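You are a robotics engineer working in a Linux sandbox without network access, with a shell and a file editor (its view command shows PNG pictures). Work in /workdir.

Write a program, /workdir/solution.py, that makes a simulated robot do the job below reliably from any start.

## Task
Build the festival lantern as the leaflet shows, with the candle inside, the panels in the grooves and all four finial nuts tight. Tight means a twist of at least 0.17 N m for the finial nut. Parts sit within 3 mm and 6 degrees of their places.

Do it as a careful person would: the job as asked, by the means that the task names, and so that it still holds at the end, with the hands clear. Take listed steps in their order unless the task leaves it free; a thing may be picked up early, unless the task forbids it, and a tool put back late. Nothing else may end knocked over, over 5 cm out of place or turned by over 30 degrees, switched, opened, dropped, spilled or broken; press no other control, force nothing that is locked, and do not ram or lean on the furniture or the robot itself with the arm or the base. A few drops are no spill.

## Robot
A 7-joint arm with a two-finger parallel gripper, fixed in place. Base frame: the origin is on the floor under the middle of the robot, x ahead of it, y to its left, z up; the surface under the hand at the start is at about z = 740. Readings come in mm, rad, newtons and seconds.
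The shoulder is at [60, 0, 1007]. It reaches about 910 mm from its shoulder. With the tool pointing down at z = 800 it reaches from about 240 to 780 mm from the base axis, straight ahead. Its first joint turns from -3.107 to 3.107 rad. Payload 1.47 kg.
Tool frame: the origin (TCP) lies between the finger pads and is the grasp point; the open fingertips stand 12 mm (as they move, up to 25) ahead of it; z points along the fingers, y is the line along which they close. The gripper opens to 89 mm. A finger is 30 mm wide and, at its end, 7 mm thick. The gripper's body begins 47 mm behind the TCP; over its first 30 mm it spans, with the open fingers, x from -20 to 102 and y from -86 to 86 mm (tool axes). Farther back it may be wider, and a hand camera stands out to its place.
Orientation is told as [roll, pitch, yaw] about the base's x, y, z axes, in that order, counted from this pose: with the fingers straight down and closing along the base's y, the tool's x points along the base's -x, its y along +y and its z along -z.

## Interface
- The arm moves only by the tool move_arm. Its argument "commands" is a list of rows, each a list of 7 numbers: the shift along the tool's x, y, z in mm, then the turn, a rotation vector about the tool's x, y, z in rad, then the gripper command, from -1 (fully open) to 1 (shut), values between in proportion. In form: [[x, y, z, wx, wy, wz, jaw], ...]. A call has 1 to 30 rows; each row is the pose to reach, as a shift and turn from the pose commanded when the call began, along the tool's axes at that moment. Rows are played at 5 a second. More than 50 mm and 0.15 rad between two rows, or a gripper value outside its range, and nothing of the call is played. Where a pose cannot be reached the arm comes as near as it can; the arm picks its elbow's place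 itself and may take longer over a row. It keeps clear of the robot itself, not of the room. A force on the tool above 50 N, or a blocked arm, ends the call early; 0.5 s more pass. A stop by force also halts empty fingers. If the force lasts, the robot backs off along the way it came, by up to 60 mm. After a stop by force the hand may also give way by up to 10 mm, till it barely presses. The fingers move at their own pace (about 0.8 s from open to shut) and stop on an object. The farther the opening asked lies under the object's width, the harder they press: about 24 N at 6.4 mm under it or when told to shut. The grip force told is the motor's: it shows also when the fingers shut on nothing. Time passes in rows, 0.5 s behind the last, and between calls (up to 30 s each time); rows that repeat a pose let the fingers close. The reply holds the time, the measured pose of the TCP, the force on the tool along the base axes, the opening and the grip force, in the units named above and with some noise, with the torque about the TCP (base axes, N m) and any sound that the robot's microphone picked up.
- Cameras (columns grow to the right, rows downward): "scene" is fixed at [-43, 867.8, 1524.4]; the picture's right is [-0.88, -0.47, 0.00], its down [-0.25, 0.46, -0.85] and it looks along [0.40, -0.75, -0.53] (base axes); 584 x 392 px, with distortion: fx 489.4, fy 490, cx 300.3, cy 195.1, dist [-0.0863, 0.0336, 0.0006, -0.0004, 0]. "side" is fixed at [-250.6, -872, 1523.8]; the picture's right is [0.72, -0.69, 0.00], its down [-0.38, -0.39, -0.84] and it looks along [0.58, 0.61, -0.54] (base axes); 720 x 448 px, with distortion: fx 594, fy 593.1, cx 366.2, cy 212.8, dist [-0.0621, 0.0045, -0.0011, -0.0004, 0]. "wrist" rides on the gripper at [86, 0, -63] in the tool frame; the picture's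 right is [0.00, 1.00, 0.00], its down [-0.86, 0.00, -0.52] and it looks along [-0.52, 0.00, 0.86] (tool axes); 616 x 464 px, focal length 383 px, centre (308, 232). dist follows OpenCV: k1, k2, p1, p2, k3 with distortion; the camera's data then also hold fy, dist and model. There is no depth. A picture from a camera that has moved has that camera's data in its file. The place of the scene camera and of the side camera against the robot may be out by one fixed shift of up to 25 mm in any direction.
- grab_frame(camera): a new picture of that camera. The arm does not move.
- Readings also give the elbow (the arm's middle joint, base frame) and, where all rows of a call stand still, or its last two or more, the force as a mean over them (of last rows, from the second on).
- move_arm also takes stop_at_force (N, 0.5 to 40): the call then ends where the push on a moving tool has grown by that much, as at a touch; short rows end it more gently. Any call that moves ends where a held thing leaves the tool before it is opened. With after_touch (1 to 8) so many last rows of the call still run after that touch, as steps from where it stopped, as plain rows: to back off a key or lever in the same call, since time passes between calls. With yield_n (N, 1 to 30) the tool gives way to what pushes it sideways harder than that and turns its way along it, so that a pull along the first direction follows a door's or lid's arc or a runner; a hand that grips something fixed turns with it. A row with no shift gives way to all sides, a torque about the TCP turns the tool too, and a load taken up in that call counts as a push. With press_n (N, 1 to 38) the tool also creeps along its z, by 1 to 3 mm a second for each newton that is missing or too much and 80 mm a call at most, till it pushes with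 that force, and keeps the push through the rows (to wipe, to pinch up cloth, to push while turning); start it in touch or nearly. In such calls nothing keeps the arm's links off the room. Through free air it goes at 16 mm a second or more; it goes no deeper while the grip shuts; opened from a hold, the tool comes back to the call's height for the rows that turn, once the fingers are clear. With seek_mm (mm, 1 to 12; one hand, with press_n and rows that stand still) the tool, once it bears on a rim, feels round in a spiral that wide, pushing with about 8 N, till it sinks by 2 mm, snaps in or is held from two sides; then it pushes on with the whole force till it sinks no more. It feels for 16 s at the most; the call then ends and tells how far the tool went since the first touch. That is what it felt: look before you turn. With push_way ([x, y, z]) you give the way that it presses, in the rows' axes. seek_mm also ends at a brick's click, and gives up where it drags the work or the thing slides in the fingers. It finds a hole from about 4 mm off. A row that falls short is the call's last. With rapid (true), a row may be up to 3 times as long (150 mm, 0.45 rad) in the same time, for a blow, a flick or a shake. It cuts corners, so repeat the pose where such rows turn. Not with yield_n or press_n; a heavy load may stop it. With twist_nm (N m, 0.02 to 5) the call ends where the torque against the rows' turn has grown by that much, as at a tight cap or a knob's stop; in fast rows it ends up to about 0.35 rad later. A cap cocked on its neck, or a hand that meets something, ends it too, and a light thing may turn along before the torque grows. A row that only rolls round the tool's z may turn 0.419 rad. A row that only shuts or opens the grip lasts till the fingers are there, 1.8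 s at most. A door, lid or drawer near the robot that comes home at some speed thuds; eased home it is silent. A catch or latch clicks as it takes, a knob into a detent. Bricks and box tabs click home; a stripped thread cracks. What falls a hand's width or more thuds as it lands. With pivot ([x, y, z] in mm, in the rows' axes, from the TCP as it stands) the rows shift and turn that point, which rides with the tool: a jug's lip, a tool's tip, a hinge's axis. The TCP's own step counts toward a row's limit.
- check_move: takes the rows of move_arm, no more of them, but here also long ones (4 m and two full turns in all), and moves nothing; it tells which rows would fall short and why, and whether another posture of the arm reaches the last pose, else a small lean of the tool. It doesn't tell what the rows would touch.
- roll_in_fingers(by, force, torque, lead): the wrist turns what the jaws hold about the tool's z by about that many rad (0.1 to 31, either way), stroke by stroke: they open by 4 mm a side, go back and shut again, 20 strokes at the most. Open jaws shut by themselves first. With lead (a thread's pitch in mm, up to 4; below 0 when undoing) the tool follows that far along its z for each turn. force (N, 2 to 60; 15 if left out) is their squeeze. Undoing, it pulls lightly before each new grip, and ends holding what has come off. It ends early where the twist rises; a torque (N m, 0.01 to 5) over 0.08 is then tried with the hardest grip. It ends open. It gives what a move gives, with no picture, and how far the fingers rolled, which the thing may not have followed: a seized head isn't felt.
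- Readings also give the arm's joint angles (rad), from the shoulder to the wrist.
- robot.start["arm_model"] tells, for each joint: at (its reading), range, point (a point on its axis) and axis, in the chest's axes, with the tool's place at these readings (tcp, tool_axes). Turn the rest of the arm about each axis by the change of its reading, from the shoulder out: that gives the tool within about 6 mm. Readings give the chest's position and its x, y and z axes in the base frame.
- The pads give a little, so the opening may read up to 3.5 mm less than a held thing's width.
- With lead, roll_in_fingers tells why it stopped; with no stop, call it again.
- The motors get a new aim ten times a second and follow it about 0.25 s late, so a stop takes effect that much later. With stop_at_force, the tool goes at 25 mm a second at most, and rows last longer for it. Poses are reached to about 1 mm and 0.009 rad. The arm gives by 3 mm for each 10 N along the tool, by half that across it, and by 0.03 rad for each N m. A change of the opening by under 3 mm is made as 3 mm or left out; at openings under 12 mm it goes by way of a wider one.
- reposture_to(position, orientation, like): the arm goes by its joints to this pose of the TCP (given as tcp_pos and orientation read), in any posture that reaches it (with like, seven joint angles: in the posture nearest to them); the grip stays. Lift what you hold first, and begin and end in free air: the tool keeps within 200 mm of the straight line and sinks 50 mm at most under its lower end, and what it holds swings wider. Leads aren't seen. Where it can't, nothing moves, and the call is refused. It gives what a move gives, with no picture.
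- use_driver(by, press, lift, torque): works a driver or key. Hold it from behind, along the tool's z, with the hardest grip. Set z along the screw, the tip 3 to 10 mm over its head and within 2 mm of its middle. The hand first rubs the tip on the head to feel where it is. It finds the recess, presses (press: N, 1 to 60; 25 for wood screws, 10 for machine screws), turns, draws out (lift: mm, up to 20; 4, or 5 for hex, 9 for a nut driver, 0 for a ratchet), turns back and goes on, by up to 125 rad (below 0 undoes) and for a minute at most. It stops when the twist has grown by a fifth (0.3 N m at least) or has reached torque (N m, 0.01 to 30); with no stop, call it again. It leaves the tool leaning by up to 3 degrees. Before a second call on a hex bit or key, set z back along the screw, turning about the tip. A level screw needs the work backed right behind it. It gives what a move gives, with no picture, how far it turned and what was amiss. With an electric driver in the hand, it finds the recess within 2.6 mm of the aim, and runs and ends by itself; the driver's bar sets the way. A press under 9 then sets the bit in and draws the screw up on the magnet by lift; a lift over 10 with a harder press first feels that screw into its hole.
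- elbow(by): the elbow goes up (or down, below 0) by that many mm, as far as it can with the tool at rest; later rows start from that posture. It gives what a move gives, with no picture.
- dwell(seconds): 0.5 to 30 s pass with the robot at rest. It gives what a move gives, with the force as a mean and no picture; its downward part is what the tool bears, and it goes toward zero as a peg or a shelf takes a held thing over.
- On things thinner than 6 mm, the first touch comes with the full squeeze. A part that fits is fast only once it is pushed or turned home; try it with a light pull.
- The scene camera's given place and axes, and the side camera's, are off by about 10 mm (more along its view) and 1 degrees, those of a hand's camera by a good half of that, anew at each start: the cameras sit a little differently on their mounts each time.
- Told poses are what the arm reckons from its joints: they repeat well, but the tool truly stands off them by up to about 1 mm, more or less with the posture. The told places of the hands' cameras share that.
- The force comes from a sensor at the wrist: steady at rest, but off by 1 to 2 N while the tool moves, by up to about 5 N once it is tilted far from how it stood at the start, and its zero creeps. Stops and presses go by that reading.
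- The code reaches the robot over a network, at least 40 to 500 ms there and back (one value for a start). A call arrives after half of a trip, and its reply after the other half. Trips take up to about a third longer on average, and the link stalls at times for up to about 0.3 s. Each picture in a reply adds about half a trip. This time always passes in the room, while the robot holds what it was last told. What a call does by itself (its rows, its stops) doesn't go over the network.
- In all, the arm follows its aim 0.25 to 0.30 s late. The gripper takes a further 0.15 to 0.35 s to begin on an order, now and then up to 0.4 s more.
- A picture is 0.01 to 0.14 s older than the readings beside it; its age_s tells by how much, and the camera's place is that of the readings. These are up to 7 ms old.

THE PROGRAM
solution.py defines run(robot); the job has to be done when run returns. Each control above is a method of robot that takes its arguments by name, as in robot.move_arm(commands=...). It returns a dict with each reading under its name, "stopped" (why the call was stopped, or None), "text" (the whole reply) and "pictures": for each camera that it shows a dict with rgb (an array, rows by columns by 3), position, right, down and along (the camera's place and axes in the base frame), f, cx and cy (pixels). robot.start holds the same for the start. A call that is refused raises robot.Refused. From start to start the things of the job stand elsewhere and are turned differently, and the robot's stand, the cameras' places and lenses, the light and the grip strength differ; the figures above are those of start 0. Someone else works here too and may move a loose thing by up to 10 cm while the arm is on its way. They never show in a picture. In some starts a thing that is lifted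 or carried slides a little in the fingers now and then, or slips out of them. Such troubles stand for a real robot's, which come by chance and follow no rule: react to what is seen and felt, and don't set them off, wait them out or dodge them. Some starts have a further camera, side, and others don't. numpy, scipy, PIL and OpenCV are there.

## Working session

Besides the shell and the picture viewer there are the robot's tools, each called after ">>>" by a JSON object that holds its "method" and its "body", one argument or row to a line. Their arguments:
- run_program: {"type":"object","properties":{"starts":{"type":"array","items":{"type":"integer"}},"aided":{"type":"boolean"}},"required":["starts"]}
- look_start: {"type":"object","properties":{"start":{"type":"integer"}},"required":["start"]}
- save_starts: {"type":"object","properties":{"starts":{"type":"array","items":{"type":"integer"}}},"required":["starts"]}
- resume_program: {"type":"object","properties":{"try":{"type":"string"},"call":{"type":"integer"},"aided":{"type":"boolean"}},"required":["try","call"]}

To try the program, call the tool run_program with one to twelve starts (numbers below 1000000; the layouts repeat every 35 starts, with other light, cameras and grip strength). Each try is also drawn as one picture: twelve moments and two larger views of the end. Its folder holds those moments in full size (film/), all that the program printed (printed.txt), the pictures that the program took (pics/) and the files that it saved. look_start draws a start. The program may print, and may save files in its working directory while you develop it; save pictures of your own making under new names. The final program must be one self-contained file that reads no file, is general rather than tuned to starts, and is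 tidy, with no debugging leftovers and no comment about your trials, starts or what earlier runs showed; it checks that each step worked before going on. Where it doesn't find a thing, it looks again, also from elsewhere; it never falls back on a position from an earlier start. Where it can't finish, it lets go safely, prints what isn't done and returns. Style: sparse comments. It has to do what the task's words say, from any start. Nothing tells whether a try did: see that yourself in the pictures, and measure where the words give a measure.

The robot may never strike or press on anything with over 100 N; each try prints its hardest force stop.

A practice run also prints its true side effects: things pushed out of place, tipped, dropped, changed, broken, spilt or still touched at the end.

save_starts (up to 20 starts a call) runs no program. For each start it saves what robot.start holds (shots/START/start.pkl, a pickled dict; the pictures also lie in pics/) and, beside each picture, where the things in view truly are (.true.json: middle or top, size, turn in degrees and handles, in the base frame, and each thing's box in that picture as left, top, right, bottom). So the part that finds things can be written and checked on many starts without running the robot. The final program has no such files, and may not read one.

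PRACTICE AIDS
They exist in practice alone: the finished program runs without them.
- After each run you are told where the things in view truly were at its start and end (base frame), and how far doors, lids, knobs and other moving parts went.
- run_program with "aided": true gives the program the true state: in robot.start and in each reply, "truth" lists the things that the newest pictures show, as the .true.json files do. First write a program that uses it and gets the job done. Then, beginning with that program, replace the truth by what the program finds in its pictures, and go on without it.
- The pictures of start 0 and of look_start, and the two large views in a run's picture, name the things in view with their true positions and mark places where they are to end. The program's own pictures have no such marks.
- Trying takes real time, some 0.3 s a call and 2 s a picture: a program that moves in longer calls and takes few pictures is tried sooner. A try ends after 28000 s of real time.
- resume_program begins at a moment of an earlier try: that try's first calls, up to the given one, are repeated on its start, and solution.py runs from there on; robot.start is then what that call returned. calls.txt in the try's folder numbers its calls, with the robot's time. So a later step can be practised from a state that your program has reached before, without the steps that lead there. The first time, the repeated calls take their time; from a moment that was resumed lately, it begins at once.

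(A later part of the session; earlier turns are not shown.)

```bash
cd /workdir && cat dev/p3*.py
```

```text
# ---------------------------------------------------------------- the parts
# A shape is a list of convex bodies with their material; a body without one only hides others.
# Each part's origin is the middle of its underside.

ROD_AT, ROD_TOP = 48.0, 141.0
POST_HALF, POST_HEIGHT = 9.75, 100.0
PANEL_HALF, PANEL_HEIGHT = 41.5, 94.0
BOARD = 12.0
LEAFLET_SLOPE = 0.577
CORNERS = [flat(0, 0, 0, k * QUARTER) @ flat(ROD_AT, ROD_AT, 0) for k in range(4)]


def ring_piece(k):
    a = (k + np.array([0, 0.5, 1])) * np.pi / 8
    return np.array([[r * np.cos(b), r * np.sin(b), z] for b in a for r, z in ((20.1, 26), (20.1, 28.8), (23.9, 28.5))])


RODS = [(apply(C, lathe((2.7, 20), (2.9, ROD_TOP), n=8)), None) for C in CORNERS]
SOCKETS = [(apply(C @ flat(0, 0, 0, k * QUARTER), box(-13.7, 13.7, 10.65, 13.7, 25.8, 26.2)), "trim")
           for C in CORNERS for k in range(4)]
BASE = SOCKETS + [(ring_piece(k), "trim") for k in range(16)] + RODS
PLINTH = np.vstack([box(-w, w, -w, w, z, z) for w, z in ((66.7, 0), (68.7, 7.8), (64.4, 22))])[::2]
CANDLE = [(lathe((19, 0), (19, 46), (17.5, 48)), "cream"), (lathe((4, 48), (4, 68), n=8), None)]
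ROOF_PLATE = [(box(-69, 69, -69, 69, 0, 5.5), "red"), (lathe((12, 20), (12, 55), n=12), None)]
ROOF = ROOF_PLATE + [(apply(C, lathe((3.2, 5.5))), "hole") for C in CORNERS]
POST_TOP = [(lathe((3, POST_HEIGHT)), "hole")]
POST = [(box(-POST_HALF, POST_HALF, -POST_HALF, POST_HALF, 0, POST_HEIGHT), "dark")]
PANEL = [(box(0.5 - PANEL_HALF, PANEL_HALF - 0.5, -1.5, 1.5, 0, PANEL_HEIGHT - 1.5), "scarlet")]
POST_SEATS = [flat(x, y, BOARD) for x in (-35, 35) for y in (-35, 35)]
PANEL_SEATS = [flat(0, y, BOARD) for y in (-75, -25, 25, 75)]


def slab(hx, hy, T=np.eye(4)):
    return apply(T, box(-hx, hx, -hy, hy, 0, 0))


def leaflet_level(z):
    """The leaflet's white side margins at a height, and the strips beyond them."""
    y = z * LEAFLET_SLOPE
    return ("paper", z, [slab(5, 12, flat(x, y, 0)) for x in (-204, 204)], [slab(8, 12, flat(x, y, 0)) for x in (-222, 222)])


# What each thing looks like from above, and the turn after which it repeats. A layer is a material,
# its height, its outlines and, unless that is all around them, the outlines that are free of it.
PLANS = {
    "base": ([("trim", 27, [c for c, m in BASE if m])], QUARTER),
    "roof": ([("red", 6, [slab(69, 69)])], QUARTER),
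    "candle": ([("wax", 48, [lathe((19, 0))])], None),
    "nut": ([("nut", 14, [lathe((12, 0))])], None),
    "post rack": ([("board", BOARD, [slab(60, 60)])], QUARTER),
    "panel rack": ([("board", BOARD, [slab(50, 95)])], np.pi),
    "nut board": ([("board", BOARD, [slab(25, 100)])], np.pi),
    "leaflet": ([("paper", 8, [slab(210, 5, flat(0, 9, 0))], [slab(210, 8, flat(0, -10, 0))]),
                 ("print", 50, [slab(205, 18, flat(0, 50 * LEAFLET_SLOPE, 0))], [slab(20, 25, flat(x, 30, 0)) for x in (-235, 235)]),
                 leaflet_level(25)], 2 * np.pi),
}


def plan_view(views, material, z, xs, ys, hidden=()):
    """The views' mean of a material on the level z; nan where none of them sees."""
    grid = np.stack([*np.meshgrid(xs, ys), np.full((len(ys), len(xs)), z)], -1)
    total, count = np.zeros(grid.shape[:2], np.float32), np.zeros(grid.shape[:2], np.float32)
    for v in views:
        level = v.levels(material, grid, hidden)
        total += np.nan_to_num(level)
        count += np.isfinite(level)
    return np.where(count > 0, total / np.maximum(count, 1), np.float32(np.nan))


def stencil(layer, yaw, n, res, margin):
    def draw(outlines):
        mask = np.zeros((2 * n + 1, 2 * n + 1), np.uint8)
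        for corners in outlines:
            uv = (apply(flat(0, 0, 0, yaw), corners)[:, :2] / res + n) * 16
            cv2.fillConvexPoly(mask, cv2.convexHull(uv.round().astype(np.int32)), 1, shift=4)
        return mask

    inside = draw(layer[2])
    disc = cv2.getStructuringElement(cv2.MORPH_ELLIPSE, (2 * margin + 1,) * 2)
    around = draw(layer[3]) if len(layer) > 3 else cv2.dilate(inside, disc) - inside
    return (inside / inside.sum() - around / around.sum()).astype(np.float32)


def spot(views, plan, count=1, near=None, within=150, res=3.0, hidden=(), floor=TABLE):
    """The likeliest places of a thing that stands on a level floor, best first, as (score, pose)."""
    layers, period = plan
    if near is None:
        xs, ys = np.arange(-250, 1050, res), np.arange(-900, 1000, res)
    else:
        xs, ys = (np.arange(c - within, c + within, res) for c in near[:2, 3])
    size = max(np.linalg.norm(c[:, :2], axis=1).max() for layer in layers for outlines in layer[2:] for c in outlines)
    margin = max(2, round(8 / res))
    n = int(size / res) + margin + 2
    maps = [np.nan_to_num(plan_view(views, m, floor + z, xs, ys, hidden), nan=0.2) for m, z, *_ in layers]
    yaws = [0.0] if period is None else np.arange(0, period, np.clip(2 * res / size, 0.04, 0.15))
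    best, turn = np.full(maps[0].shape, -1.0), np.zeros(maps[0].shape)
    for yaw in yaws:
        score = sum(cv2.filter2D(m, -1, stencil(layer, yaw, n, res, margin), borderType=cv2.BORDER_REPLICATE)
                    for m, layer in zip(maps, layers)) / len(layers)
        turn[score > best] = yaw
        best = np.maximum(best, score)
    X, Y = np.meshgrid(xs, ys)
    found = []
    for _ in range(count):
        k = np.unravel_index(np.argmax(best), best.shape)
        found.append((best[k], flat(X[k], Y[k], floor, turn[k])))
        best[np.hypot(X - X[k], Y - Y[k]) < min(1.5 * size, 60)] = -1
    return found


def calibrate(eye, views, base):
    """Corrects the camera's place on the hand so that all views agree on the lantern's base."""
    scale = np.array([6, 6, 6, 0.012, 0.012, 0.012, 30, 30, 0.3])
    x = np.r_[eye.fix[:3, 3] / 6, rotvec(eye.fix) / 0.012, np.zeros(4)]

    def unpack(x):
        d = x[:9] * scale
        return pose(d[:3], d[3:6]), nudged(base, (d[6], d[7], 0), (0, 0, d[8]))

    def solve(x, edges, scale):
        def errors(x):
            fix, T = unpack(x)
            return np.concatenate([misfit(v, T, e, v.told @ fix) for v, e in zip(views, edges)]) - x[-1]
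        weight = np.concatenate([e[3] for e in edges])
        x = robust_solve(errors, x, weight, np.ones(10), scale)
        return x, np.mean((np.abs(errors(x)) < 1.2) & (weight > 0.3))

    own = []
    for v in views:
        guess = spot([v], PLANS["base"], near=base, within=110, res=2.0)[0][1]
        T, share, _ = fit([v], BASE, guess, (10, 10, 10, 0.015, 0.015, 0.1), reaches=(5, 4, 2.5))
        own.append(T @ flat(0, 0, 0, -round((yaw_of(T) - yaw_of(base)) / QUARTER) * QUARTER)
                   if share > 0.6 and apart(T, base) < 35 else None)
    views, own = [v for v, T in zip(views, own) if T is not None], [T for T in own if T is not None]
    if len(views) < 3:
        return base, 0.0
    edges = [edge_points(v, BASE, T, (), 2.5) for v, T in zip(views, own)]
    for spread in (30, 5, 1.5):
        x, share = solve(x, edges, spread)
    for _ in range(2):
        eye.fix, T = unpack(x)
        x, share = solve(x, [edge_points(v, BASE, T, (), 2.5) for v in views], 0.6)
    eye.fix, T = unpack(x)
    return T, share


def groove_side(views, post, turns):
    """The post turned so that its grooves lie on its x and y sides, and how clearly they show."""
    def colour(v, T, x, y):
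        X = np.stack(np.meshgrid(x, y, [POST_HEIGHT]), -1).reshape(len(y), -1, 3)
        return v.sample(v.rgb, v.project(apply(T, X)), 0).mean((0, 1)) / v.white

    def notch(v, T):
        inside, *flanks = (colour(v, T, np.linspace(6.9, 8.9, 4), y + np.linspace(-1, 1, 4)) for y in (0, -4, 4))
        return np.sqrt(min(np.linalg.norm(inside - flank) for flank in flanks))

    def side(v, T):
        within, beyond = (np.array([colour(v, T, [x], y + np.linspace(-1, 1, 3)) for y in (-7, 7)]) for x in (9.0, 10.8))
        return np.sqrt(np.linalg.norm(within - beyond, axis=1)).mean()

    scores = []
    for turn in turns:
        sides = [post @ flat(0, 0, 0, turn + k * QUARTER) for k in range(4)]
        notches, outline = (np.mean([[f(v, T) for T in sides] for v in views], 0) for f in (notch, side))
        scores.append((notches[0] + notches[1] - notches[2] - notches[3], outline.sum()))
    best = np.argmax(np.sum(scores, 1))
    return post @ flat(0, 0, 0, turns[best]), scores[best][0]


NUT_MIDDLE = np.array([0, 0, 10.5])
NUT_RIMS = lathe((3.1, 0), (7.4, 0), (7.4, 4), (12, 4), (12, 14.5), (9.1, 14.5), n=28) - NUT_MIDDLE
NUT_DOME = lathe((7, 18.5), (4, 22), (1, 24), n=12) - NUT_MIDDLE
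NUT_PROFILE = np.array([[0, 3.99, 4, 14.5, 14.51, 18.5, 22, 24], [7.4, 7.4, 12, 12, 9.1, 7, 4, 0]]) - [[10.5], [0.4]]
NUT_RESTS = (0.0, 0.733, 1.571, 2.409)
BALL = [(lathe(*[(12.3 * np.sin(a), 12.3 * np.cos(a)) for a in np.linspace(0.2, 2.94, 7)], n=12), "brass")]


def nut_likeness(views, states):
    """How well a nut's rims and outline lie on edges, for rows of its middle's x, y, z, its tilt and that tilt's axis."""
    tilt, axis = states[:, 3:4], states[:, 4]
    R = Rotation.from_rotvec(tilt * np.c_[np.cos(axis), np.sin(axis), 0 * axis]).as_matrix()
    rims, ahead, dome = (X @ R.transpose(0, 2, 1) + states[:, None, :3]
                         for X in (NUT_RIMS, NUT_RIMS + 0.05 * np.cross(UP, NUT_RIMS), NUT_DOME))
    outward = lathe((1, 0), n=36)[:, :2]
    total = 0
    for v in views:
        def step(name, uv, d):
            return v.sample(v.map(name), uv - d, 0) - v.sample(v.map(name), uv + d, 0)

        sight = (v.pose[:3, 3] - states[:, :3])[:, None] @ R - NUT_RIMS
        sight /= np.linalg.norm(sight, axis=2, keepdims=True)
        Y = NUT_RIMS[:, None] + sight[:, :, None] * np.array([1, 2, 3.5, 5, 7, 10, 13])[:, None]
        seen = ~(np.hypot(Y[..., 0], Y[..., 1]) < np.interp(Y[..., 2], *NUT_PROFILE, left=0)).any(2)
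        uv = v.project(rims)
        along = v.project(ahead) - uv
        length = np.linalg.norm(along, axis=2)
        along *= 1.2 / length[..., None]
        across = along[..., ::-1] * [1, -1]
        seen &= np.minimum(*(v.sample(v.map("brass"), uv + k * across, 0) for k in (-1.5, 1.5))) > 0.45
        edge = np.tanh(np.maximum(np.abs(step("shade", uv, across)) - np.abs(step("shade", uv, along)), 0) / 0.12)
        total += ((edge - 0.4) * seen * length).sum(1) * np.linalg.norm(v.pose[:3, 3] - states[0, :3]) / v.f
        dark = np.clip((0.4 - v.sample(v.map("gold"), uv[:, None, :28].mean(2), 1)[:, 0]) / 0.15, -1, 1)
        total += 4 * dark * (sight[:, 0, 2] < -0.25)
        uv = np.concatenate([uv, v.project(dome)], 1)
        rim = np.take_along_axis(uv, np.argmax(uv @ outward.T, 1)[..., None], 1)
        total += 18 * np.tanh(step("brass", rim, 1.2 * outward) / 0.5).mean(1)
    return total / len(views)


def nut_pose(views, guess):
    """A nut's pose, upright or in one of the ways it rests when tipped over, and how well it fits."""
    leeway = (15, 15, 15, 0, 0, 0)
    fits = [fit(views, BALL, pose(guess[:3, 3] + z * UP), leeway, reaches=(14, 8, 5, 5)) for z in (11, 11 + BOARD)]
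    middle = max(fits, key=lambda f: f[1])[0][:3, 3]
    steps = np.vstack([np.zeros(5), np.eye(5), -np.eye(5)]) * [1, 1, 1, 0, 0.15]
    best = []
    for tilt in NUT_RESTS:
        states = np.array([[*middle, tilt, a] for a in (np.arange(24) * np.pi / 12 if tilt else [0])])
        for size, keep in ((1.2, 24), (1, 10), (1, 5), (0.7, 4), (0.7, 3), (0.5, 2), (0.5, 2), (0.3, 1), (0.3, 1)):
            tries = states[:keep, None] + size * steps
            scores = nut_likeness(views, tries.reshape(-1, 5)).reshape(len(tries), -1)
            order = np.argsort(-scores.max(1))
            states = tries[order, scores.argmax(1)[order]]
        best.append((scores.max(), states[0]))
    score, (x, y, z, tilt, axis) = max(best, key=lambda b: b[0])
    return flat(x, y, z, axis) @ pose(w=(tilt, 0, 0)) @ pose(-NUT_MIDDLE), score


def border(u, v, n):
    """Points round a rectangle with the half sides u and v, n to a side."""
    t = np.linspace(-1, 1, n, endpoint=False)[:, None]
    return np.vstack([side * (a + t * b) for side in (1, -1) for a, b in ((np.array(u), v), (np.array(v), np.negative(u)))])


SHAPES = {"base": BASE, "candle": CANDLE, "post": POST, "panel": PANEL, "roof": ROOF}
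# Points of each part that show a material from whatever side it is seen.
PROBES = {
    "candle": {"wax": lathe((3, 10), (3, 24), (3, 38), n=6), "ivory": lathe((18, 1), (18, 45), n=12), "brass": lathe((0.5, 58), n=4)},
    "post": {"brown": np.vstack([box(-9, 9, -9, 9, z, 100 - z) for z in (1, 15, 29, 43)])},
    "panel": {"scarlet": border((40, 0, 0), (0, 0, 45.5), 8) + (0, 0, PANEL_HEIGHT / 2)},
    "roof": {"scarlet": border((67.5, 0, 0), (0, 67.5, 0), 7) + (0, 0, 3), "brown": lathe((6, 48), n=6)},
}
UNSURE = 0.4


class Search:
    """Finds a part in any pose by where the views show its colours.

    The bodies `alike` have these colours too; the bodies `around` may hide it.
    """

    def __init__(self, kind, views, alike, around):
        self.kind, self.views, self.alike = kind, views, alike
        self.corners = SHAPES[kind][0][0]
        self.middle = (self.corners.min(0) + self.corners.max(0)) / 2
        self.maps = []
        for v in views:
            least, telling = np.float32(UNSURE) * v.covered(around), 1 - v.covered(alike)
            self.maps.append({m: (np.clip(v.map(m), least, 1) - np.float32(UNSURE)) * telling for m in PROBES[kind]})

    def scores(self, R, middles):
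        total, seen = 0, 0
        for material, X in PROBES[self.kind].items():
            X = (X - self.middle) @ R.transpose(0, 2, 1) + middles[:, None]
            levels = np.hstack([v.sample(maps[material], v.project(X)) for v, maps in zip(self.views, self.maps)])
            total, seen = total + np.nansum(levels, 1), seen + np.isfinite(levels).sum(1) + X.shape[1] / 2
        return total / seen / (1 - UNSURE)

    def score(self, T):
        return self.scores(T[None, :3, :3], apply(T, self.middle)[None])[0]

    def find(self, allowed):
        """The part's pose, with its middle at an `allowed` place, or None."""
        rng, seeds = np.random.default_rng(0), [np.zeros((0, 3))]
        for v, maps in zip(self.views, self.maps):
            uv = np.argwhere(next(iter(maps.values())) > 0.3)[:, ::-1]
            if len(uv):
                seeds.append(v.on_level(rng.choice(uv, 1500), TABLE + 10 + 130 * rng.random((1500, 1)) ** 4))
        seeds = np.vstack(seeds)
        seeds = seeds[allowed(seeds)]
        best, most = None, 0
        for rest in {"roof": [0], "panel": [QUARTER]}.get(self.kind, [0, QUARTER]) + [None] if len(seeds) else []:
            rough = self.climb(rng, rng.choice(seeds, 4000), rest, allowed)
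            T, share, _ = fit(self.views, SHAPES[self.kind], rough, ANYHOW if rest is None else ON_TABLE, self.alike, (5, 4, 2.5))
            T = T if share > 0.3 else rough
            merit = self.score(T) + share / 2 + (0 if rest is None else 0.06)
            if self.score(T) > 0.15 and merit > max(most, 0.45):
                best, most = T, merit
        return best

    def climb(self, rng, seeds, rest, allowed):
        """Improves many random poses round the seeds step by step. Given a rest, they lie on the table at that tilt."""
        free = np.array([1, 1, 1] if rest is None else [0, 0, 1])
        turns = Rotation.from_rotvec(rng.uniform(-np.pi, np.pi, (len(seeds), 3)) * free)
        R = (turns * Rotation.from_rotvec((rest or 0, 0, 0))).as_matrix()
        inside = (rng.choice(self.corners, len(R)) - self.middle) * rng.random((len(R), 1))
        R, middles = R[:, None], (seeds - np.einsum("nij,nj->ni", R, inside))[:, None]
        for size, keep in zip(np.geomspace(14, 0.3, 22), np.geomspace(120, 3, 22).astype(int)):
            lowest_middle = TABLE - (R[:, :, 2] @ (self.corners - self.middle).T).min(2)
            middles[..., 2] = np.maximum(middles[..., 2], lowest_middle) if rest is None else lowest_middle
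            scores = self.scores(R.reshape(-1, 3, 3), middles.reshape(-1, 3)) - ~allowed(middles.reshape(-1, 3))
            scores = scores.reshape(len(R), -1)
            order = np.argsort(-scores.max(1))[:keep]
            R, middles = (a[order, scores.argmax(1)[order]] for a in (R, middles))
            steps = size * rng.normal(size=(keep, 600 // keep + 10, 6))
            steps *= np.linspace(0, 1, steps.shape[1])[:, None]
            turns = Rotation.from_rotvec((steps[..., 3:] * free / 35).reshape(-1, 3)).as_matrix()
            R, middles = turns.reshape(keep, -1, 3, 3) @ R[:, None], middles[:, None] + steps[..., :3]
        return pose(middles[0, 0], Rotation.from_matrix(R[0, 0]).as_rotvec()) @ pose(-self.middle)
```

```bash
cd /workdir && cat dev/p4.py && sed -n 1,260p dev/p5.py
```

```text
# ---------------------------------------------------------------- the arm

HOME_AXES = np.diag([-1.0, 1.0, -1.0])
CAMERA_AT, CAMERA_LOOKS = np.array([87.0, 0, -63.5]), np.array([-0.517, 0, 0.856])
WIDEST = 88.8
EASY_REACH = 680.0


class Setback(Exception):
    """A step did not work out; the message says how."""


class Lost(Setback):
    """The held part has left the fingers."""


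class Chain:
    """The arm's kinematics, with the elbow kept up."""

    def __init__(self, start):
        model, chest = start["arm_model"], np.array(start["chest position"])
        self.at, self.range = np.array(model["at"]), np.array(model["range"])
        self.points = np.array(model["point"]) + chest
        self.axes = np.array(model["axis"]) / np.linalg.norm(model["axis"], axis=1)[:, None]
        self.tool = pose(model["tcp"] + chest, Rotation.from_matrix(np.array(model["tool_axes"]).T).as_rotvec())

    def forward(self, q):
        T, points, axes = np.eye(4), np.zeros((7, 3)), np.zeros((7, 3))
        for i, R in enumerate(Rotation.from_rotvec(self.axes * (q - self.at)[:, None]).as_matrix()):
            points[i], axes[i] = apply(T, self.points[i]), T[:3, :3] @ self.axes[i]
            T[:3, 3] += T[:3, :3] @ (self.points[i] - R @ self.points[i])
            T[:3, :3] = T[:3, :3] @ R
        return T @ self.tool, points, axes

    def joints(self, T):
        """Joint angles for a tool pose, well inside their ranges, or None."""
        flange = T[:3, 3] - 247 * T[:3, 2]
        if np.linalg.norm(flange - SHOULDER) > 722:
            return None
        az = azimuth(flange)
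        q, free = np.array([az, 0, 0, 1.8, 0, 1.3, wrap(az - yaw_of(T))]), [0, 1, 3, 4, 5, 6]
        for _ in range(25):
            now, points, axes = self.forward(q)
            e = np.r_[T[:3, 3] - now[:3, 3], 300 * cv2.Rodrigues(T[:3, :3] @ now[:3, :3].T)[0][:, 0]]
            if np.abs(e).max() < 0.2:
                q[6] = wrap(q[6])
                inside = np.all(q > self.range[:, 0] + 0.12) and np.all(q < self.range[:, 1] - 0.12)
                return q if inside and q[3] > 0.68 and abs(q[4]) < 1.6 and q[5] > 0.12 else None
            J = np.vstack([np.cross(axes, now[:3, 3] - points).T, 300 * axes.T])[:, free]
            step = np.linalg.solve(J.T @ J + 25 * np.eye(6), J.T @ e)
            q[free] += step * min(1, 0.5 / np.abs(step).max())
        return None


def hand_boxes(gap):
    """The hand as boxes in the tool frame, mirrored in y: rows of x0, x1, y0, y1, z0, z1."""
    y, tip = gap / 2, fingertip(gap)
    return np.array([[-15, 15, y, y + 7, tip - 16, tip], [-15, 15, y, y + 13, tip - 45, tip - 16],
                     [-17, 17, y, y + 24, -60, tip - 42], [-12, 12, 0, 60 + 0.3 * gap, -105, -47],
                     [-28, 28, 0, 54, -110, -47], [-40, 40, 0, 54, -300, -110], [-60, -35, 0, 22, -155, -98],
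                     [68, 106, 0, 18, -85, -46], [35, 80, 0, 8, -125, -70]], float)


def distance_to_boxes(points, boxes):
    if not len(points):
        return np.inf
    P = np.c_[points[:, 0], np.abs(points[:, 1]), points[:, 2]][:, None]
    out = np.maximum(boxes[:, 0::2] - P, P - boxes[:, 1::2])
    return np.where(out.max(2) > 0, np.linalg.norm(np.maximum(out, 0), axis=2), out.max(2)).min()


def between(A, B, t):
    return A @ pose(t * (inv(A) @ B)[:3, 3], t * rotvec(inv(A) @ B))


def stepped(A, B, step):
    D = inv(A) @ B
    n = int(max(np.linalg.norm(D[:3, 3]) / step, np.linalg.norm(rotvec(D)) / 0.12) - 1e-6) + 1
    return [between(A, B, k / n) for k in range(1, n + 1)]


def mismatch(A, B):
    D = inv(A) @ B
    return np.linalg.norm(np.r_[D[:3, 3], 100 * rotvec(D)])


class Arm:
    """The robot's controls. T is the measured tool pose, aim the commanded one."""

    def __init__(self, robot):
        self.robot, self.chain, self.jaw = robot, Chain(robot.start), -1.0
        self.read(robot.start)
        self.aim = self.T

    def read(self, reply):
        self.reply = reply
        self.T = np.eye(4)
        self.T[:3, :3] = Rotation.from_euler("xyz", reply["orientation"]).as_matrix() @ HOME_AXES
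        self.T[:3, 3] = reply["tcp_pos"]
        self.q, self.gap = np.array(reply["joint angles"]), reply["finger_gap"]
        self.force = np.array(reply["wrist_force"])
        return reply["stopped"]

    @property
    def p(self):
        return self.T[:3, 3]

    def play(self, path, **options):
        """Moves through a list of poses. Gives the reason if it was stopped."""
        steps = [inv(self.aim) @ T for T in path]
        rows = [[*map(float, D[:3, 3]), *map(float, rotvec(D)), self.jaw] for D in steps]
        stopped = self.read(self.robot.move_arm(commands=rows, **options))
        if stopped:
            way = [between(A, B, t) for A, B in zip([self.aim] + path, path) for t in np.linspace(0, 1, 9)]
            near = min(way, key=lambda T: mismatch(T, self.T))
            self.aim = near if mismatch(near, self.T) < 1.5 else self.T
        else:
            self.aim = path[-1]
        return stopped

    def follow(self, path, step=45.0, rest=0, **options):
        """Straight from pose to pose, at most `step` mm a row, then `rest` still rows."""
        rows = [T for A, B in zip([self.aim] + path, path) for T in stepped(A, B, step)] + path[-1:] * rest
        for k in range(0, len(rows), 30):
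            stopped = self.play(rows[k:k + 30], **options)
            if stopped:
                return stopped

    def swing(self, path):
        """To the end of a path by the joints, which keeps the posture; along it by rows if that is refused."""
        T = path[-1]
        angles = Rotation.from_matrix(T[:3, :3] @ HOME_AXES).as_euler("xyz")
        try:
            stopped = self.read(self.robot.reposture_to(position=T[:3, 3].tolist(), orientation=angles.tolist(),
                                                        like=self.chain.joints(T).tolist()))
        except self.robot.Refused:
            return self.follow(path)
        self.aim = self.T if stopped else T
        return stopped

    def open(self, gap):
        jaw = float(np.clip(1 - 2 * gap / WIDEST, -1, 1))
        if jaw != self.jaw:
            self.jaw = jaw
            self.play([self.aim] * 2)

    def roll(self, angle, **options):
        """Turns what is between the fingers, then unwinds the wrist. Gives the reason if it ended early."""
        wrist = self.q[6]
        stopped = self.read(self.robot.roll_in_fingers(by=angle, **options))
        self.aim, self.jaw = self.T, 1 - 2 * self.gap / WIDEST
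        self.follow([self.aim @ flat(0, 0, 0, t * (wrist - self.q[6])) for t in (1 / 3, 2 / 3, 1)])
        return stopped


# ---------------------------------------------------------------- the table and what stands on it

@dataclass(frozen=True)
class Handling:
    point: float    # height at which the pads take the part
    width: float
    grips: int      # ways round it that the fingers can close
    repeats: int    # turns in which it fits its seat
    entry: float    # how far it slides down into that seat
    top: float
    probe: float    # the opening at which the fingertips bear on its top
    rests: tuple    # the tilts at which it can be set down


HANDLING = {
    "base": Handling(31.5, 47.5, 4, 4, 0, ROD_TOP, 0, (0,)),
    "candle": Handling(24, 38, 24, 24, 6.5, 48, 22, (0, QUARTER)),
    "post": Handling(65, 19.5, 4, 1, 119, POST_HEIGHT, 12, (0, QUARTER)),
    "panel": Handling(63, 3, 2, 2, 95, PANEL_HEIGHT, 0, (QUARTER,)),
    "roof": Handling(34, 22.5, 8, 4, 19, 55, 0, (0,)),
    "nut": Handling(11, 24, 24, 24, 7.3, 24, 0, NUT_RESTS),
}
EDGE_POINT, EDGEWISE = 84.0, 2 * PANEL_HALF
THREAD = 6.2
SEATS = {
    "candle": [flat(0, 0, 22)],
    "post": [C @ flat(0, 0, 22, np.pi) for C in CORNERS],
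    "panel": [flat(0, 0, 0, k * QUARTER) @ flat(0, ROD_AT, 27) for k in range(4)],
    "roof": [flat(0, 0, 122)],
    "nut": [lifted(C, 127.5) for C in CORNERS],
}
CHEEKS = box(-31, 31, -8, 8, 0, 14)
BODIES = {
    "base": [PLINTH] + [c for c, _ in RODS],
    "candle": [c for c, _ in CANDLE],
    "post": [c for c, _ in POST],
    "panel": [c for c, _ in PANEL],
    "roof": [ROOF_PLATE[0][0], np.vstack([slab(36, 36), slab(14, 14, flat(0, 0, 22))]), lathe((11, 20), (11, 55), n=12)],
    "nut": [lathe((7, 0), (12, 4), (12, 14.5), (2, 24), n=12)],
    "post rack": [box(-60, 60, -60, 60, 0, BOARD)] + [apply(S, lathe((2.5, 0), (2.5, 18), n=6)) for S in POST_SEATS],
    "panel rack": [box(-50, 50, -95, 95, 0, BOARD)] + [apply(S, CHEEKS) for S in PANEL_SEATS],
    "nut board": [box(-25, 25, -100, 100, 0, BOARD)] + [lathe((2, 10), (2, 21), at=(0, y), n=6) for y in (-75, -25, 25, 75)],
    "leaflet": [np.vstack([box(-212, 212, -2, 165, 0, 0), box(-212, 212, 156, 162, 275, 275)])],
}
CLOUDS = {kind: surface(bodies, 12 if kind == "leaflet" else 5) for kind, bodies in BODIES.items()}
BOARDS = ("post rack", "panel rack", "nut board")
ALIKE = {"candle": ("candle", "leaflet"), "post": ("base", "post", "panel rack", "leaflet"),
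         "panel": ("panel", "roof", "leaflet"), "roof": ("panel", "roof", "leaflet")}
SPARE = 19.0


@dataclass(eq=False)
class Thing:
    kind: str
    T: np.ndarray
    astray: bool = False

    @property
    def cloud(self):
        return apply(self.T, CLOUDS[self.kind])

    @property
    def bodies(self):
        return [apply(self.T, corners) for corners in BODIES[self.kind]]

    @property
    def middle(self):
        return apply(self.T, (0, 0, HANDLING[self.kind].top / 2))

    @property
    def upright(self):
        return tilt_of(self.T) < 0.1

    def flipped(self):
        """A post or a panel is the same from either end."""
        return Thing(self.kind, self.T @ pose((0, 0, HANDLING[self.kind].top), (np.pi, 0, 0)))


@dataclass
class Grip:
    """How the fingers hold a part: the tool's pose in the part's frame, and the width between the pads."""
    kind: str
    tool: np.ndarray
    width: float

    def part(self, T):
        return Thing(self.kind, T @ inv(self.tool))

    @property
    def open(self):
        return min(self.width + SPARE, WIDEST)


@dataclass
class Plan:
    """The tool's poses where it takes a part and where that is in place, and how far above this it must let go."""
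    grip: Grip
    take: np.ndarray
    leave: np.ndarray
    early: float


def bounds(kind):
    low, high = CLOUDS[kind].min(0), CLOUDS[kind].max(0)
    return np.array([[low[0], high[0], 0, high[1], low[2], high[2]]])


def lowest(T, *gaps):
    boxes = np.vstack([hand_boxes(gap) for gap in gaps])
    boxes[:, 2] = -boxes[:, 3]
    return T[2, 3] + np.minimum(boxes[:, 0::2] * T[2, :3], boxes[:, 1::2] * T[2, :3]).sum(1).min()


def room(cloud, T, boxes):
    """The distance from boxes at a pose to a cloud, up to 100."""
    P = apply(inv(T), cloud)
    low, high = boxes[:, 0::2].min(0) - 100, boxes[:, 1::2].max(0) + 100
    low[1] = -high[1]
    return min(100, distance_to_boxes(P[((P > low) & (P < high)).all(1)], boxes))


def grips(part, pitch):
    """Tool poses that take a part, pitched about the closing line from straight down, each with its grip."""
    h, heights = HANDLING[part.kind], part.cloud[:, 2]
    holds = [(h.point, a, h.width, 5) for a in np.arange(h.grips) * 2 * np.pi / h.grips]
    if part.kind == "panel":
        holds += [(EDGE_POINT, a, EDGEWISE, 12) for a in (QUARTER, -QUARTER)]
    floor = heights.min() + np.interp(np.ptp(heights), (3, 20), (-0.5, 2.5))
    for point, a, width, leeway in holds:
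        closing = part.T[:3, :3] @ (np.sin(a), -np.cos(a), 0)
        if abs(closing[2]) < 0.6:
            pad = (-np.clip(12 * np.sin(pitch), -7, 7), 0, fingertip(width) - 8)
            T = downward(apply(part.T, (0, 0, point)), np.arctan2(closing[0], -closing[1]))
            T = T @ pose(w=(-np.arcsin(closing[2]), 0, 0)) @ pose(w=(0, pitch, 0)) @ inv(pose(pad))
            short = max(0, floor - lowest(T, width, min(width + SPARE, WIDEST)))
            if short < leeway:
                T = backed(T, short)
                yield T, Grip(part.kind, inv(part.T) @ T, width)


class World:
    """What is known to be on the table, and the ways for the hand that follow from it."""

    def __init__(self, chain):
        self.chain, self.base, self.loose, self.ground = chain, None, [], None
        self.fitted = {kind: [] for kind in SEATS}

    def vacant(self, kind):
        return [k for k in range(len(SEATS[kind])) if k not in self.fitted[kind]]

    def seated(self, kind, seat, rise=0.0):
        return Thing(kind, lifted(self.base.T @ SEATS[kind][seat], rise))

    def others(self, part=None):
        lantern = [self.base] + [self.seated(kind, k) for kind in SEATS for k in self.fitted[kind]] if self.base else []
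        return [t for t in lantern + self.loose if t is not part]

    def cloud(self, without=None):
        return np.vstack([np.zeros((0, 3))] + [t.cloud for t in self.others(without)])

    def outside(self, points):
        """How far points lie outside the part of the table where the things stood."""
        return (points[..., :2] @ self.ground[:, :2].T + self.ground[:, 2]).max(-1)

    # finding things

    def take_stock(self, views, wanted=None):
        """Finds all the loose things anew. A `wanted` kind is also sought where it may have fallen."""
        before, self.loose = self.loose, []

        def find(kind, least, count=1):
            hidden = [X for t in self.others() if kind != "nut" or t.kind not in BOARDS for X in t.bodies]
            places = spot(views, PLANS[kind], count, res=4 if kind == "leaflet" else 3, hidden=hidden)
            found = [Thing(kind, T) for score, T in places if score > least]
            found = found or [t for t in before if t.kind == kind and kind not in SEATS]
            self.loose += found
            return found

        def fill(racks, kind, seats, material, points, judge):
            for rack, S in itertools.product(racks, seats):
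                seen = np.array([v.levels(material, apply(rack.T @ S, points)[None]).mean() for v in views])
                if not np.isfinite(seen).any() or judge(seen) > 0.33:
                    self.loose.append(Thing(kind, rack.T @ S))

        find("leaflet", 0.55)
        if self.vacant("roof"):
            find("roof", 0.55)
        posts, _, panels = find("post rack", 0.5), find("nut board", 0.6), find("panel rack", 0.3)
        if self.vacant("post"):
            fill(posts, "post", POST_SEATS, "dark", lathe((8, 1), n=8), np.nanmin)
        if self.vacant("panel"):
            fill(panels, "panel", PANEL_SEATS, "red", box(-30, 30, 0, 0, 80, 86), np.nanmedian)
        if self.vacant("candle"):
            find("candle", 0.45)
        if self.vacant("nut"):
            find("nut", 0.35, len(self.vacant("nut")))
        for kind in SEATS if wanted else ():
            missing = len(self.vacant(kind)) - sum(t.kind == kind for t in self.loose)
            for _ in range(max(missing, kind == wanted and len(SEATS[kind]) > 1)):
                if not self.find_stray(kind, views):
                    break

    def find_stray(self, kind, views):
        if kind != "nut":
            T = self.locate(kind, views, lambda points: self.outside(points) < 150)
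        elif self.fitted["roof"]:
            hidden = [X for t in self.others() if t.kind == "nut" for X in t.bodies]
            score, T = spot(views, PLANS["nut"], near=self.base.T, within=100, res=2.0, hidden=hidden, floor=self.seated("nut", 0).T[2, 3])[0]
            T = T if score > 0.35 and np.abs((inv(self.base.T) @ T)[:2, 3]).max() < 69 else None
        else:
            T = None
        if T is not None:
            self.loose.append(Thing(kind, T, astray=True))
        return T is not None

    def search(self, kind, views, without=None):
        others = self.others(without)
        return Search(kind, views, [X for t in others if t.kind in ALIKE[kind] for X in t.bodies],
                      [X for t in others if t.kind not in BOARDS for X in t.bodies])

    def locate(self, kind, views, allowed, without=None):
        """A part's pose however it lies, told with its upper end as its top and its x side the most level; or None."""
        T = self.search(kind, views, without).find(allowed)
        if T is None:
            return None
        if kind in ("post", "panel") and T[2, 2] < 0:
            T = Thing(kind, T).flipped().T
        if kind in ("candle", "post"):
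            turn = np.arctan2(T[2, 0], T[2, 1])
            T = T @ flat(0, 0, 0, -(turn if kind == "candle" else round(turn / QUARTER) * QUARTER))
        self.loose = [t for t in self.loose if t is without or t.kind != kind or room(t.cloud, T, bounds(kind)) > -3]
        return T

    def measure(self, part, views, known=False):
        """An upright part's or a nut's pose from close views, or None if it isn't about where it was thought to be."""
        if part.kind == "nut":
            floor = TABLE if part.middle[2] < TABLE + 80 else self.seated("nut", 0).T[2, 3]
            score, T = spot(views, PLANS["nut"], near=pose(part.middle), within=30, res=1.5, floor=floor)[0]
            if score < 0.35:
                return None
            if known:
                middle = fit(views, BALL, pose(apply(part.T, NUT_MIDDLE)), ROUND, reaches=(14, 8, 5, 5))[0]
                return nudged(part.T, middle[:3, 3] - apply(part.T, NUT_MIDDLE))
            T, score = nut_pose(views, T)
            return T if score > 6 else None
        shape, leeway = {"candle": (CANDLE, ROUND), "post": (POST_TOP, ROUND), "roof": (ROOF, ON_TABLE),
                         "panel": (PANEL, (30, 30, 2, 0.02, 0.02, 0.1)), "base": (BASE, ON_TABLE)}[part.kind]
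        near = [t for t in self.others(part) if apart(t.T, part.T) < 180 and t.kind not in BOARDS + ("leaflet",)]
        hidden = [] if part.kind == "post" else [X for t in near for X in t.bodies]
        if part.kind == "panel":
            hidden.append(apply(part.T, CHEEKS))
        T, share, _ = best_fit(views, shape, flat(*part.T[:3, 3], yaw_of(part.T)), leeway, hidden)
        clearly = 1.0
        if part.kind == "post" and not known:
            T, clearly = groove_side(views, T, np.radians(np.arange(0, 360, 4)))
        return flat(*Thing(part.kind, T).middle[:2], part.T[2, 3], yaw_of(T)) if share > 0.55 and clearly > 0.35 else None

    def still_there(self, part, view):
```

```bash
cd /workdir && sed -n 261,488p dev/p5.py
```

```text
        if part.upright or part.kind == "nut":
            T = self.measure(part, [view], known=True)
            return T is not None and apart(T, part.T) < 4
        return self.search(part.kind, [view], part).score(part.T) > -0.05

    def lantern_shape(self):
        """What shows best of the lantern as far as it is built, in the base's frame."""
        if self.fitted["roof"]:
            return [(apply(SEATS["roof"][0], corners), material) for corners, material in ROOF_PLATE]
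        parts = [(apply(SEATS[kind][k], corners), None if kind == "candle" else "dark")
                 for kind in ("candle", "post", "panel") for k in self.fitted[kind] for corners in BODIES[kind]]
        return parts + ([(PLINTH, "dark")] + RODS if self.fitted["post"] else BASE)

    def fit_lantern(self, views, T, method=best_fit):
        hidden = [X for t in self.loose if t.kind in SEATS and apart(t.T, T) < 250 for X in t.bodies]
        return method(views, self.lantern_shape(), T, ON_TABLE, hidden)

    def lantern_shift(self, T):
        return max(apart(T @ C, self.base.T @ C) for C in CORNERS)

    def find_lantern(self, views):
        """Follows the lantern if it has been moved."""
        T, share, _ = self.fit_lantern(views, self.base.T, fit)
        if share < 0.6:
            fits = [self.fit_lantern(views, guess) for guess in [self.base.T] + self.lantern_guesses(views)]
            T, share, _ = max(fits, key=lambda f: f[1] * f[2])
        if share < 0.4:
            raise Setback("the lantern isn't to be seen")
        if self.lantern_shift(T) > 2:
            self.base.T = T

    def lantern_guesses(self, views):
        """Poses near the last known one at which the lantern's edges all lie on its colours."""
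        edges = [border((w, 0, 0), (0, w, 0), 6) + z * UP for w, z in ((65, 3), (62, 21), (67, 125))[:2 + len(self.fitted["roof"])]]
        edges += [apply(SEATS["post"][k], PROBES["post"]["brown"][::2]) for k in self.fitted["post"]]
        moves, found = np.mgrid[-150:151:5, -150:151:5, 0:1].reshape(3, -1).T, []
        for turn in np.linspace(-0.75, 0.75, 13):
            T = nudged(self.base.T, turn=(0, 0, turn))
            X = apply(T, np.vstack(edges)) + moves[:, None]
            scores = sum(np.nansum(v.levels("lantern", X) - 0.6, 1) for v in views)
            found += [(scores[k], nudged(T, moves[k])) for k in np.argsort(-scores)[:150]]
        guesses = []
        for _, T in sorted(found, key=lambda f: -f[0]):
            if len(guesses) < 3 and all(apart(T, other) > 25 for other in guesses):
                guesses.append(T)
        return guesses

    # ways for the hand

    def climb(self, T, height):
        """Poses from T up to a height, drawn in as far as the arm's reach demands; None if that fails."""
        path = [T]
        while T[2, 3] < height - 0.01:
            T = lifted(T, min(25, height - T[2, 3]))
            a = azimuth(T[:3, 3])
            inward = np.sign(450 - radius(T[:3, 3])) * np.array([np.cos(a), np.sin(a), 0])
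            T = next((U for U in (nudged(T, d * inward) for d in range(0, 41, 5)) if self.chain.joints(U) is not None), None)
            if T is None:
                return None
            path.append(T)
        return path

    def route(self, A, q, B, gaps, grip):
        """The ways up from A, across, and down to B, as low as they are clear."""
        if apart(A, B) < 4 and np.linalg.norm(rotvec(inv(A) @ B)) < 0.06:
            return ([B], [], []) if B[2, 3] > A[2, 3] else ([], [], [B])
        cloud = self.cloud()

        def clearance(T, gap):
            hand = room(cloud, T, hand_boxes(gap))
            return min(hand, room(cloud, grip.part(T).T, bounds(grip.kind))) if grip else hand

        def bottom(T):
            return min(lowest(T, gaps[1]), grip.part(T).cloud[:, 2].min() if grip else np.inf) - TABLE

        def clear(T):
            return bottom(T) > (35 if grip else 115) and clearance(T, max(gaps)) > (28 if grip else 22)

        def fall(path):
            return sum(np.linalg.norm(T[:3, 3] - S[:3, 3]) * bottom(T) for S, T in zip(path, path[1:]))

        least = [min(15, clearance(T, gap) - 3) for T, gap in zip((A, B), gaps)]
        for level in (125, 175, 220, 265, 310):
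            up, down = ways = [self.climb(T, T[2, 3] + level - bottom(T)) for T in (A, B)]
            if None in ways or self.chain.joints(down[-1]) is None:
                continue
            start = self.chain.joints(up[-1])
            start = q if start is None or (len(up) == 1 and not grip) else start
            swings = [self.swing(start, down[-1], bow) for bow in ((0, -70, 70, -140, 140) if grip else (0,))]
            swings = [swing for swing in swings if swing and all(map(clear, swing))]
            if swings and all(clearance(T, gap) > need for way, gap, need in zip(ways, gaps, least) for T in way):
                if grip:
                    return [], min((self.sagged(up + swing + down[-2::-1], clear) for swing in swings), key=fall), []
                return up[1:], swings[0], down[-2::-1]
        raise Setback("there is no clear way for the hand")

    def swing(self, q, B, bow):
        """The tool's poses as the joints turn evenly from q to B, bowed sideways; None if that leaves the table or the reach."""
        turn, chord = self.chain.joints(B) - q, B[:3, 3] - self.chain.forward(q)[0][:3, 3]
        side = np.cross(UP, chord) / (np.hypot(*chord[:2]) + 1)
        steps = 2 + int(max((np.linalg.norm(chord) + 2 * abs(bow)) / 28, np.abs(turn).max() / 0.15))
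        path = [nudged(self.chain.forward(q + t * turn)[0], bow * np.sin(np.pi * t) * side) for t in np.arange(1, steps) / steps]
        if not bow or all(self.outside(T[:3, 3]) < 10 and self.chain.joints(T) is not None for T in path[::2]):
            return path + [B]

    def sagged(self, path, clear):
        """A path let down wherever that is clear, so that what slips out has not far to fall."""
        heights = []
        for T in path:
            drop = next(d for d in itertools.count(0, 15) if not clear(lifted(T, -d - 15)))
            heights.append(T[2, 3] - (drop if drop and self.chain.joints(lifted(T, -drop)) is not None else 0))
        low = [lifted(T, min(0, max(heights[k:k + 3]) - T[2, 3])) for k, T in enumerate(path[1:-1])]
        return [T for before, T in zip(path[:1] + low, low) if mismatch(before, T) > 8] + path[-1:]

    def viewpoint(self, cloud, target, heading, distance):
        """A tool pose that points at a target from about that far, or None."""
        for back, lean in itertools.product((0, 50, 100), (0, 0.2, 0.4, 0.6, 0.8)):
            T = leaned(downward(target, heading), lean) @ pose((0, 0, -distance - back))
            if self.chain.joints(lifted(T, 20)) is not None and self.chain.joints(T) is not None:
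                if room(cloud, T, hand_boxes(WIDEST)) > 30:
                    return T

    def all_round(self, target, distance, turn=0.0):
        """Up to four tool poses from which the camera sees a point from all sides."""
        cloud, headings = self.cloud(), azimuth(target) + turn + np.array([-2.4, -0.8, 0.8, 2.4])
        return [T for T in (self.viewpoint(cloud, target, heading, distance) for heading in headings) if T is not None]

    def two_sides(self, target, headings, distance):
        """Two tool poses from which the camera has a free sight of a point, from different sides."""
        cloud, found = self.cloud(), []
        beyond = cloud[(np.linalg.norm(cloud - target, axis=1) > 45) & (cloud[:, 2] > target[2] + 10)] - target
        for heading in headings:
            T = self.viewpoint(cloud, target, heading, distance)
            if T is not None:
                sight = apply(T, CAMERA_AT) - target
                blocked = (np.linalg.norm(np.cross(beyond, sight), axis=1) < 18 * np.linalg.norm(sight)).any()
                found.append((2 * blocked + np.linalg.norm(sight) / 100 + 0.2 * abs(wrap(heading - azimuth(target))), heading, T))
        if len(found) < 2:
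            raise Setback("the camera can't get a view")
        pair = min(itertools.combinations(found, 2), key=lambda f: f[0][0] + f[1][0] + abs(abs(wrap(f[0][1] - f[1][1])) - QUARTER))
        return [T for _, _, T in pair]

    def strain(self, cloud, T, gap, rise):
        """How awkward it is for the hand to stand at T and to rise from there."""
        q = self.chain.joints(T)
        if q is None or self.chain.joints(lifted(T, rise)) is None:
            return np.inf
        clear = min(room(cloud, backed(T, h), hand_boxes(gap)) for h in (0, 15, 30, 60))
        return np.inf if clear < 1.5 else max(0, 15 / clear - 1) + 0.3 * (q[6] / np.pi) ** 2

    def best_place(self, cloud, grip, take, places, entry):
        """The cost and the plan of the easiest of some places for a part that is held so."""
        least, best = np.inf, None
        floor, leeway = (TABLE + ROD_TOP + 4, 60) if entry > 50 and grip.width == EDGEWISE else (TABLE + 1.5, 9)
        for place in places:
            leave = place @ grip.tool
            early = max(0, floor - lowest(leave, grip.open, grip.width))
            if early < leeway and leave[2, 2] < -0.45:
                cost = 3 * early / leeway + self.strain(cloud, lifted(leave, early), grip.open - 4, entry + 30 - early)
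                if cost < least:
                    least, best = cost, Plan(grip, take, leave, early)
        return least, best

    def plan(self, part, places, entry, steepest=60):
        """The easiest grip that serves both where the part is and at one of the places, or None."""
        cloud, best, least = self.cloud(part), None, np.inf
        ends = [part, part.flipped()] if part.kind in ("post", "panel") and not part.upright else [part]
        for degrees in sorted(range(-steepest, steepest + 1, 10), key=abs):
            if abs(degrees) / 10 >= least:
                break
            takes = [(abs(degrees) / 10 + 6 * abs(T[2, 1]) + 4 * (grip.width == EDGEWISE) + self.strain(cloud, T, grip.open, 30), T, grip)
                     for end in ends for T, grip in grips(end, np.radians(degrees))]
            for cost, take, grip in sorted(takes, key=lambda t: t[0])[:6]:
                if cost < least:
                    more, plan = self.best_place(cloud, grip, take, places, entry)
                    if cost + more < least:
                        best, least = plan, cost + more
        return best

    def seat_places(self, kind):
        repeats = HANDLING[kind].repeats
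        return [self.seated(kind, k, THREAD * (kind == "nut")).T @ flat(0, 0, 0, 2 * np.pi * j / repeats)
                for k in self.vacant(kind) for j in range(repeats)]

    def into_seat(self, part):
        if part.upright or part.kind in ("panel", "roof"):
            return self.plan(part, self.seat_places(part.kind), HANDLING[part.kind].entry, 30 if part.kind == "nut" else 60)

    def table_places(self, part, rest):
        """Roomy places in easy reach, amid the things on the table and not far off its way, for a part at a tilt."""
        cloud, kind = self.cloud(part), part.kind

        def drawback(p):
            detour = apart(pose(p), part.T) + apart(pose(p), self.base.T)
            return 0.15 * detour - min(np.linalg.norm(cloud - p, axis=1).min(), 110)

        spots = np.array([[SHOULDER[0] + r * np.cos(a), r * np.sin(a), TABLE]
                          for r in range(340, 621, 40) for a in np.arange(-1.6, 2.2, 0.07)])
        chosen = []
        for p in sorted(spots[self.outside(spots) < -30], key=drawback):
            if len(chosen) < 5 and all(np.linalg.norm(p - other) > 70 for other in chosen):
                chosen.append(p)
        tipped = Thing(kind, pose(w=(rest, 0, 0)))
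        tipped = nudged(tipped.T, (0, -tipped.middle[1], -tipped.cloud[:, 2].min()))
        turns = np.array([0, -0.6, 0.6]) - QUARTER if rest else np.arange(12) * np.pi / 6
        places = [flat(*p, azimuth(p) + turn) @ tipped for p in chosen for turn in turns]
        return [T for T in places if room(cloud, T, bounds(kind)) > 15]

    def onto_table(self, part):
        """A way to set a part down in easy reach, as nearly upright as one grip allows."""
        plans = (self.plan(part, self.table_places(part, rest), 0) for rest in HANDLING[part.kind].rests)
        return next(filter(None, plans), None)

    def within_reach(self):
        """The nearest pose of the base, by a clear way, at which an upright hand reaches all the rods."""
        cloud = self.cloud(self.base)
        moves = itertools.product(range(-180, 181, 12), range(-180, 181, 12), (0, -0.25, 0.25, -0.5, 0.5))
        for x, y, turn in sorted(moves, key=lambda m: np.hypot(m[0], m[1]) + 60 * abs(m[2])):
            goal = nudged(self.base.T, (x, y, 0), (0, 0, turn))
            if farthest_rod(goal) < EASY_REACH - 12 and room(cloud, goal, bounds("base")) > 20:
                least = min(12, room(cloud, self.base.T, bounds("base")) - 3)
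                if all(room(cloud, T, bounds("base")) > least for T in stepped(self.base.T, goal, 15)):
                    return goal
        raise Setback("there is no room to bring the base nearer")


def farthest_rod(base):
    return max(radius((base @ C)[:3, 3]) for C in CORNERS)
```

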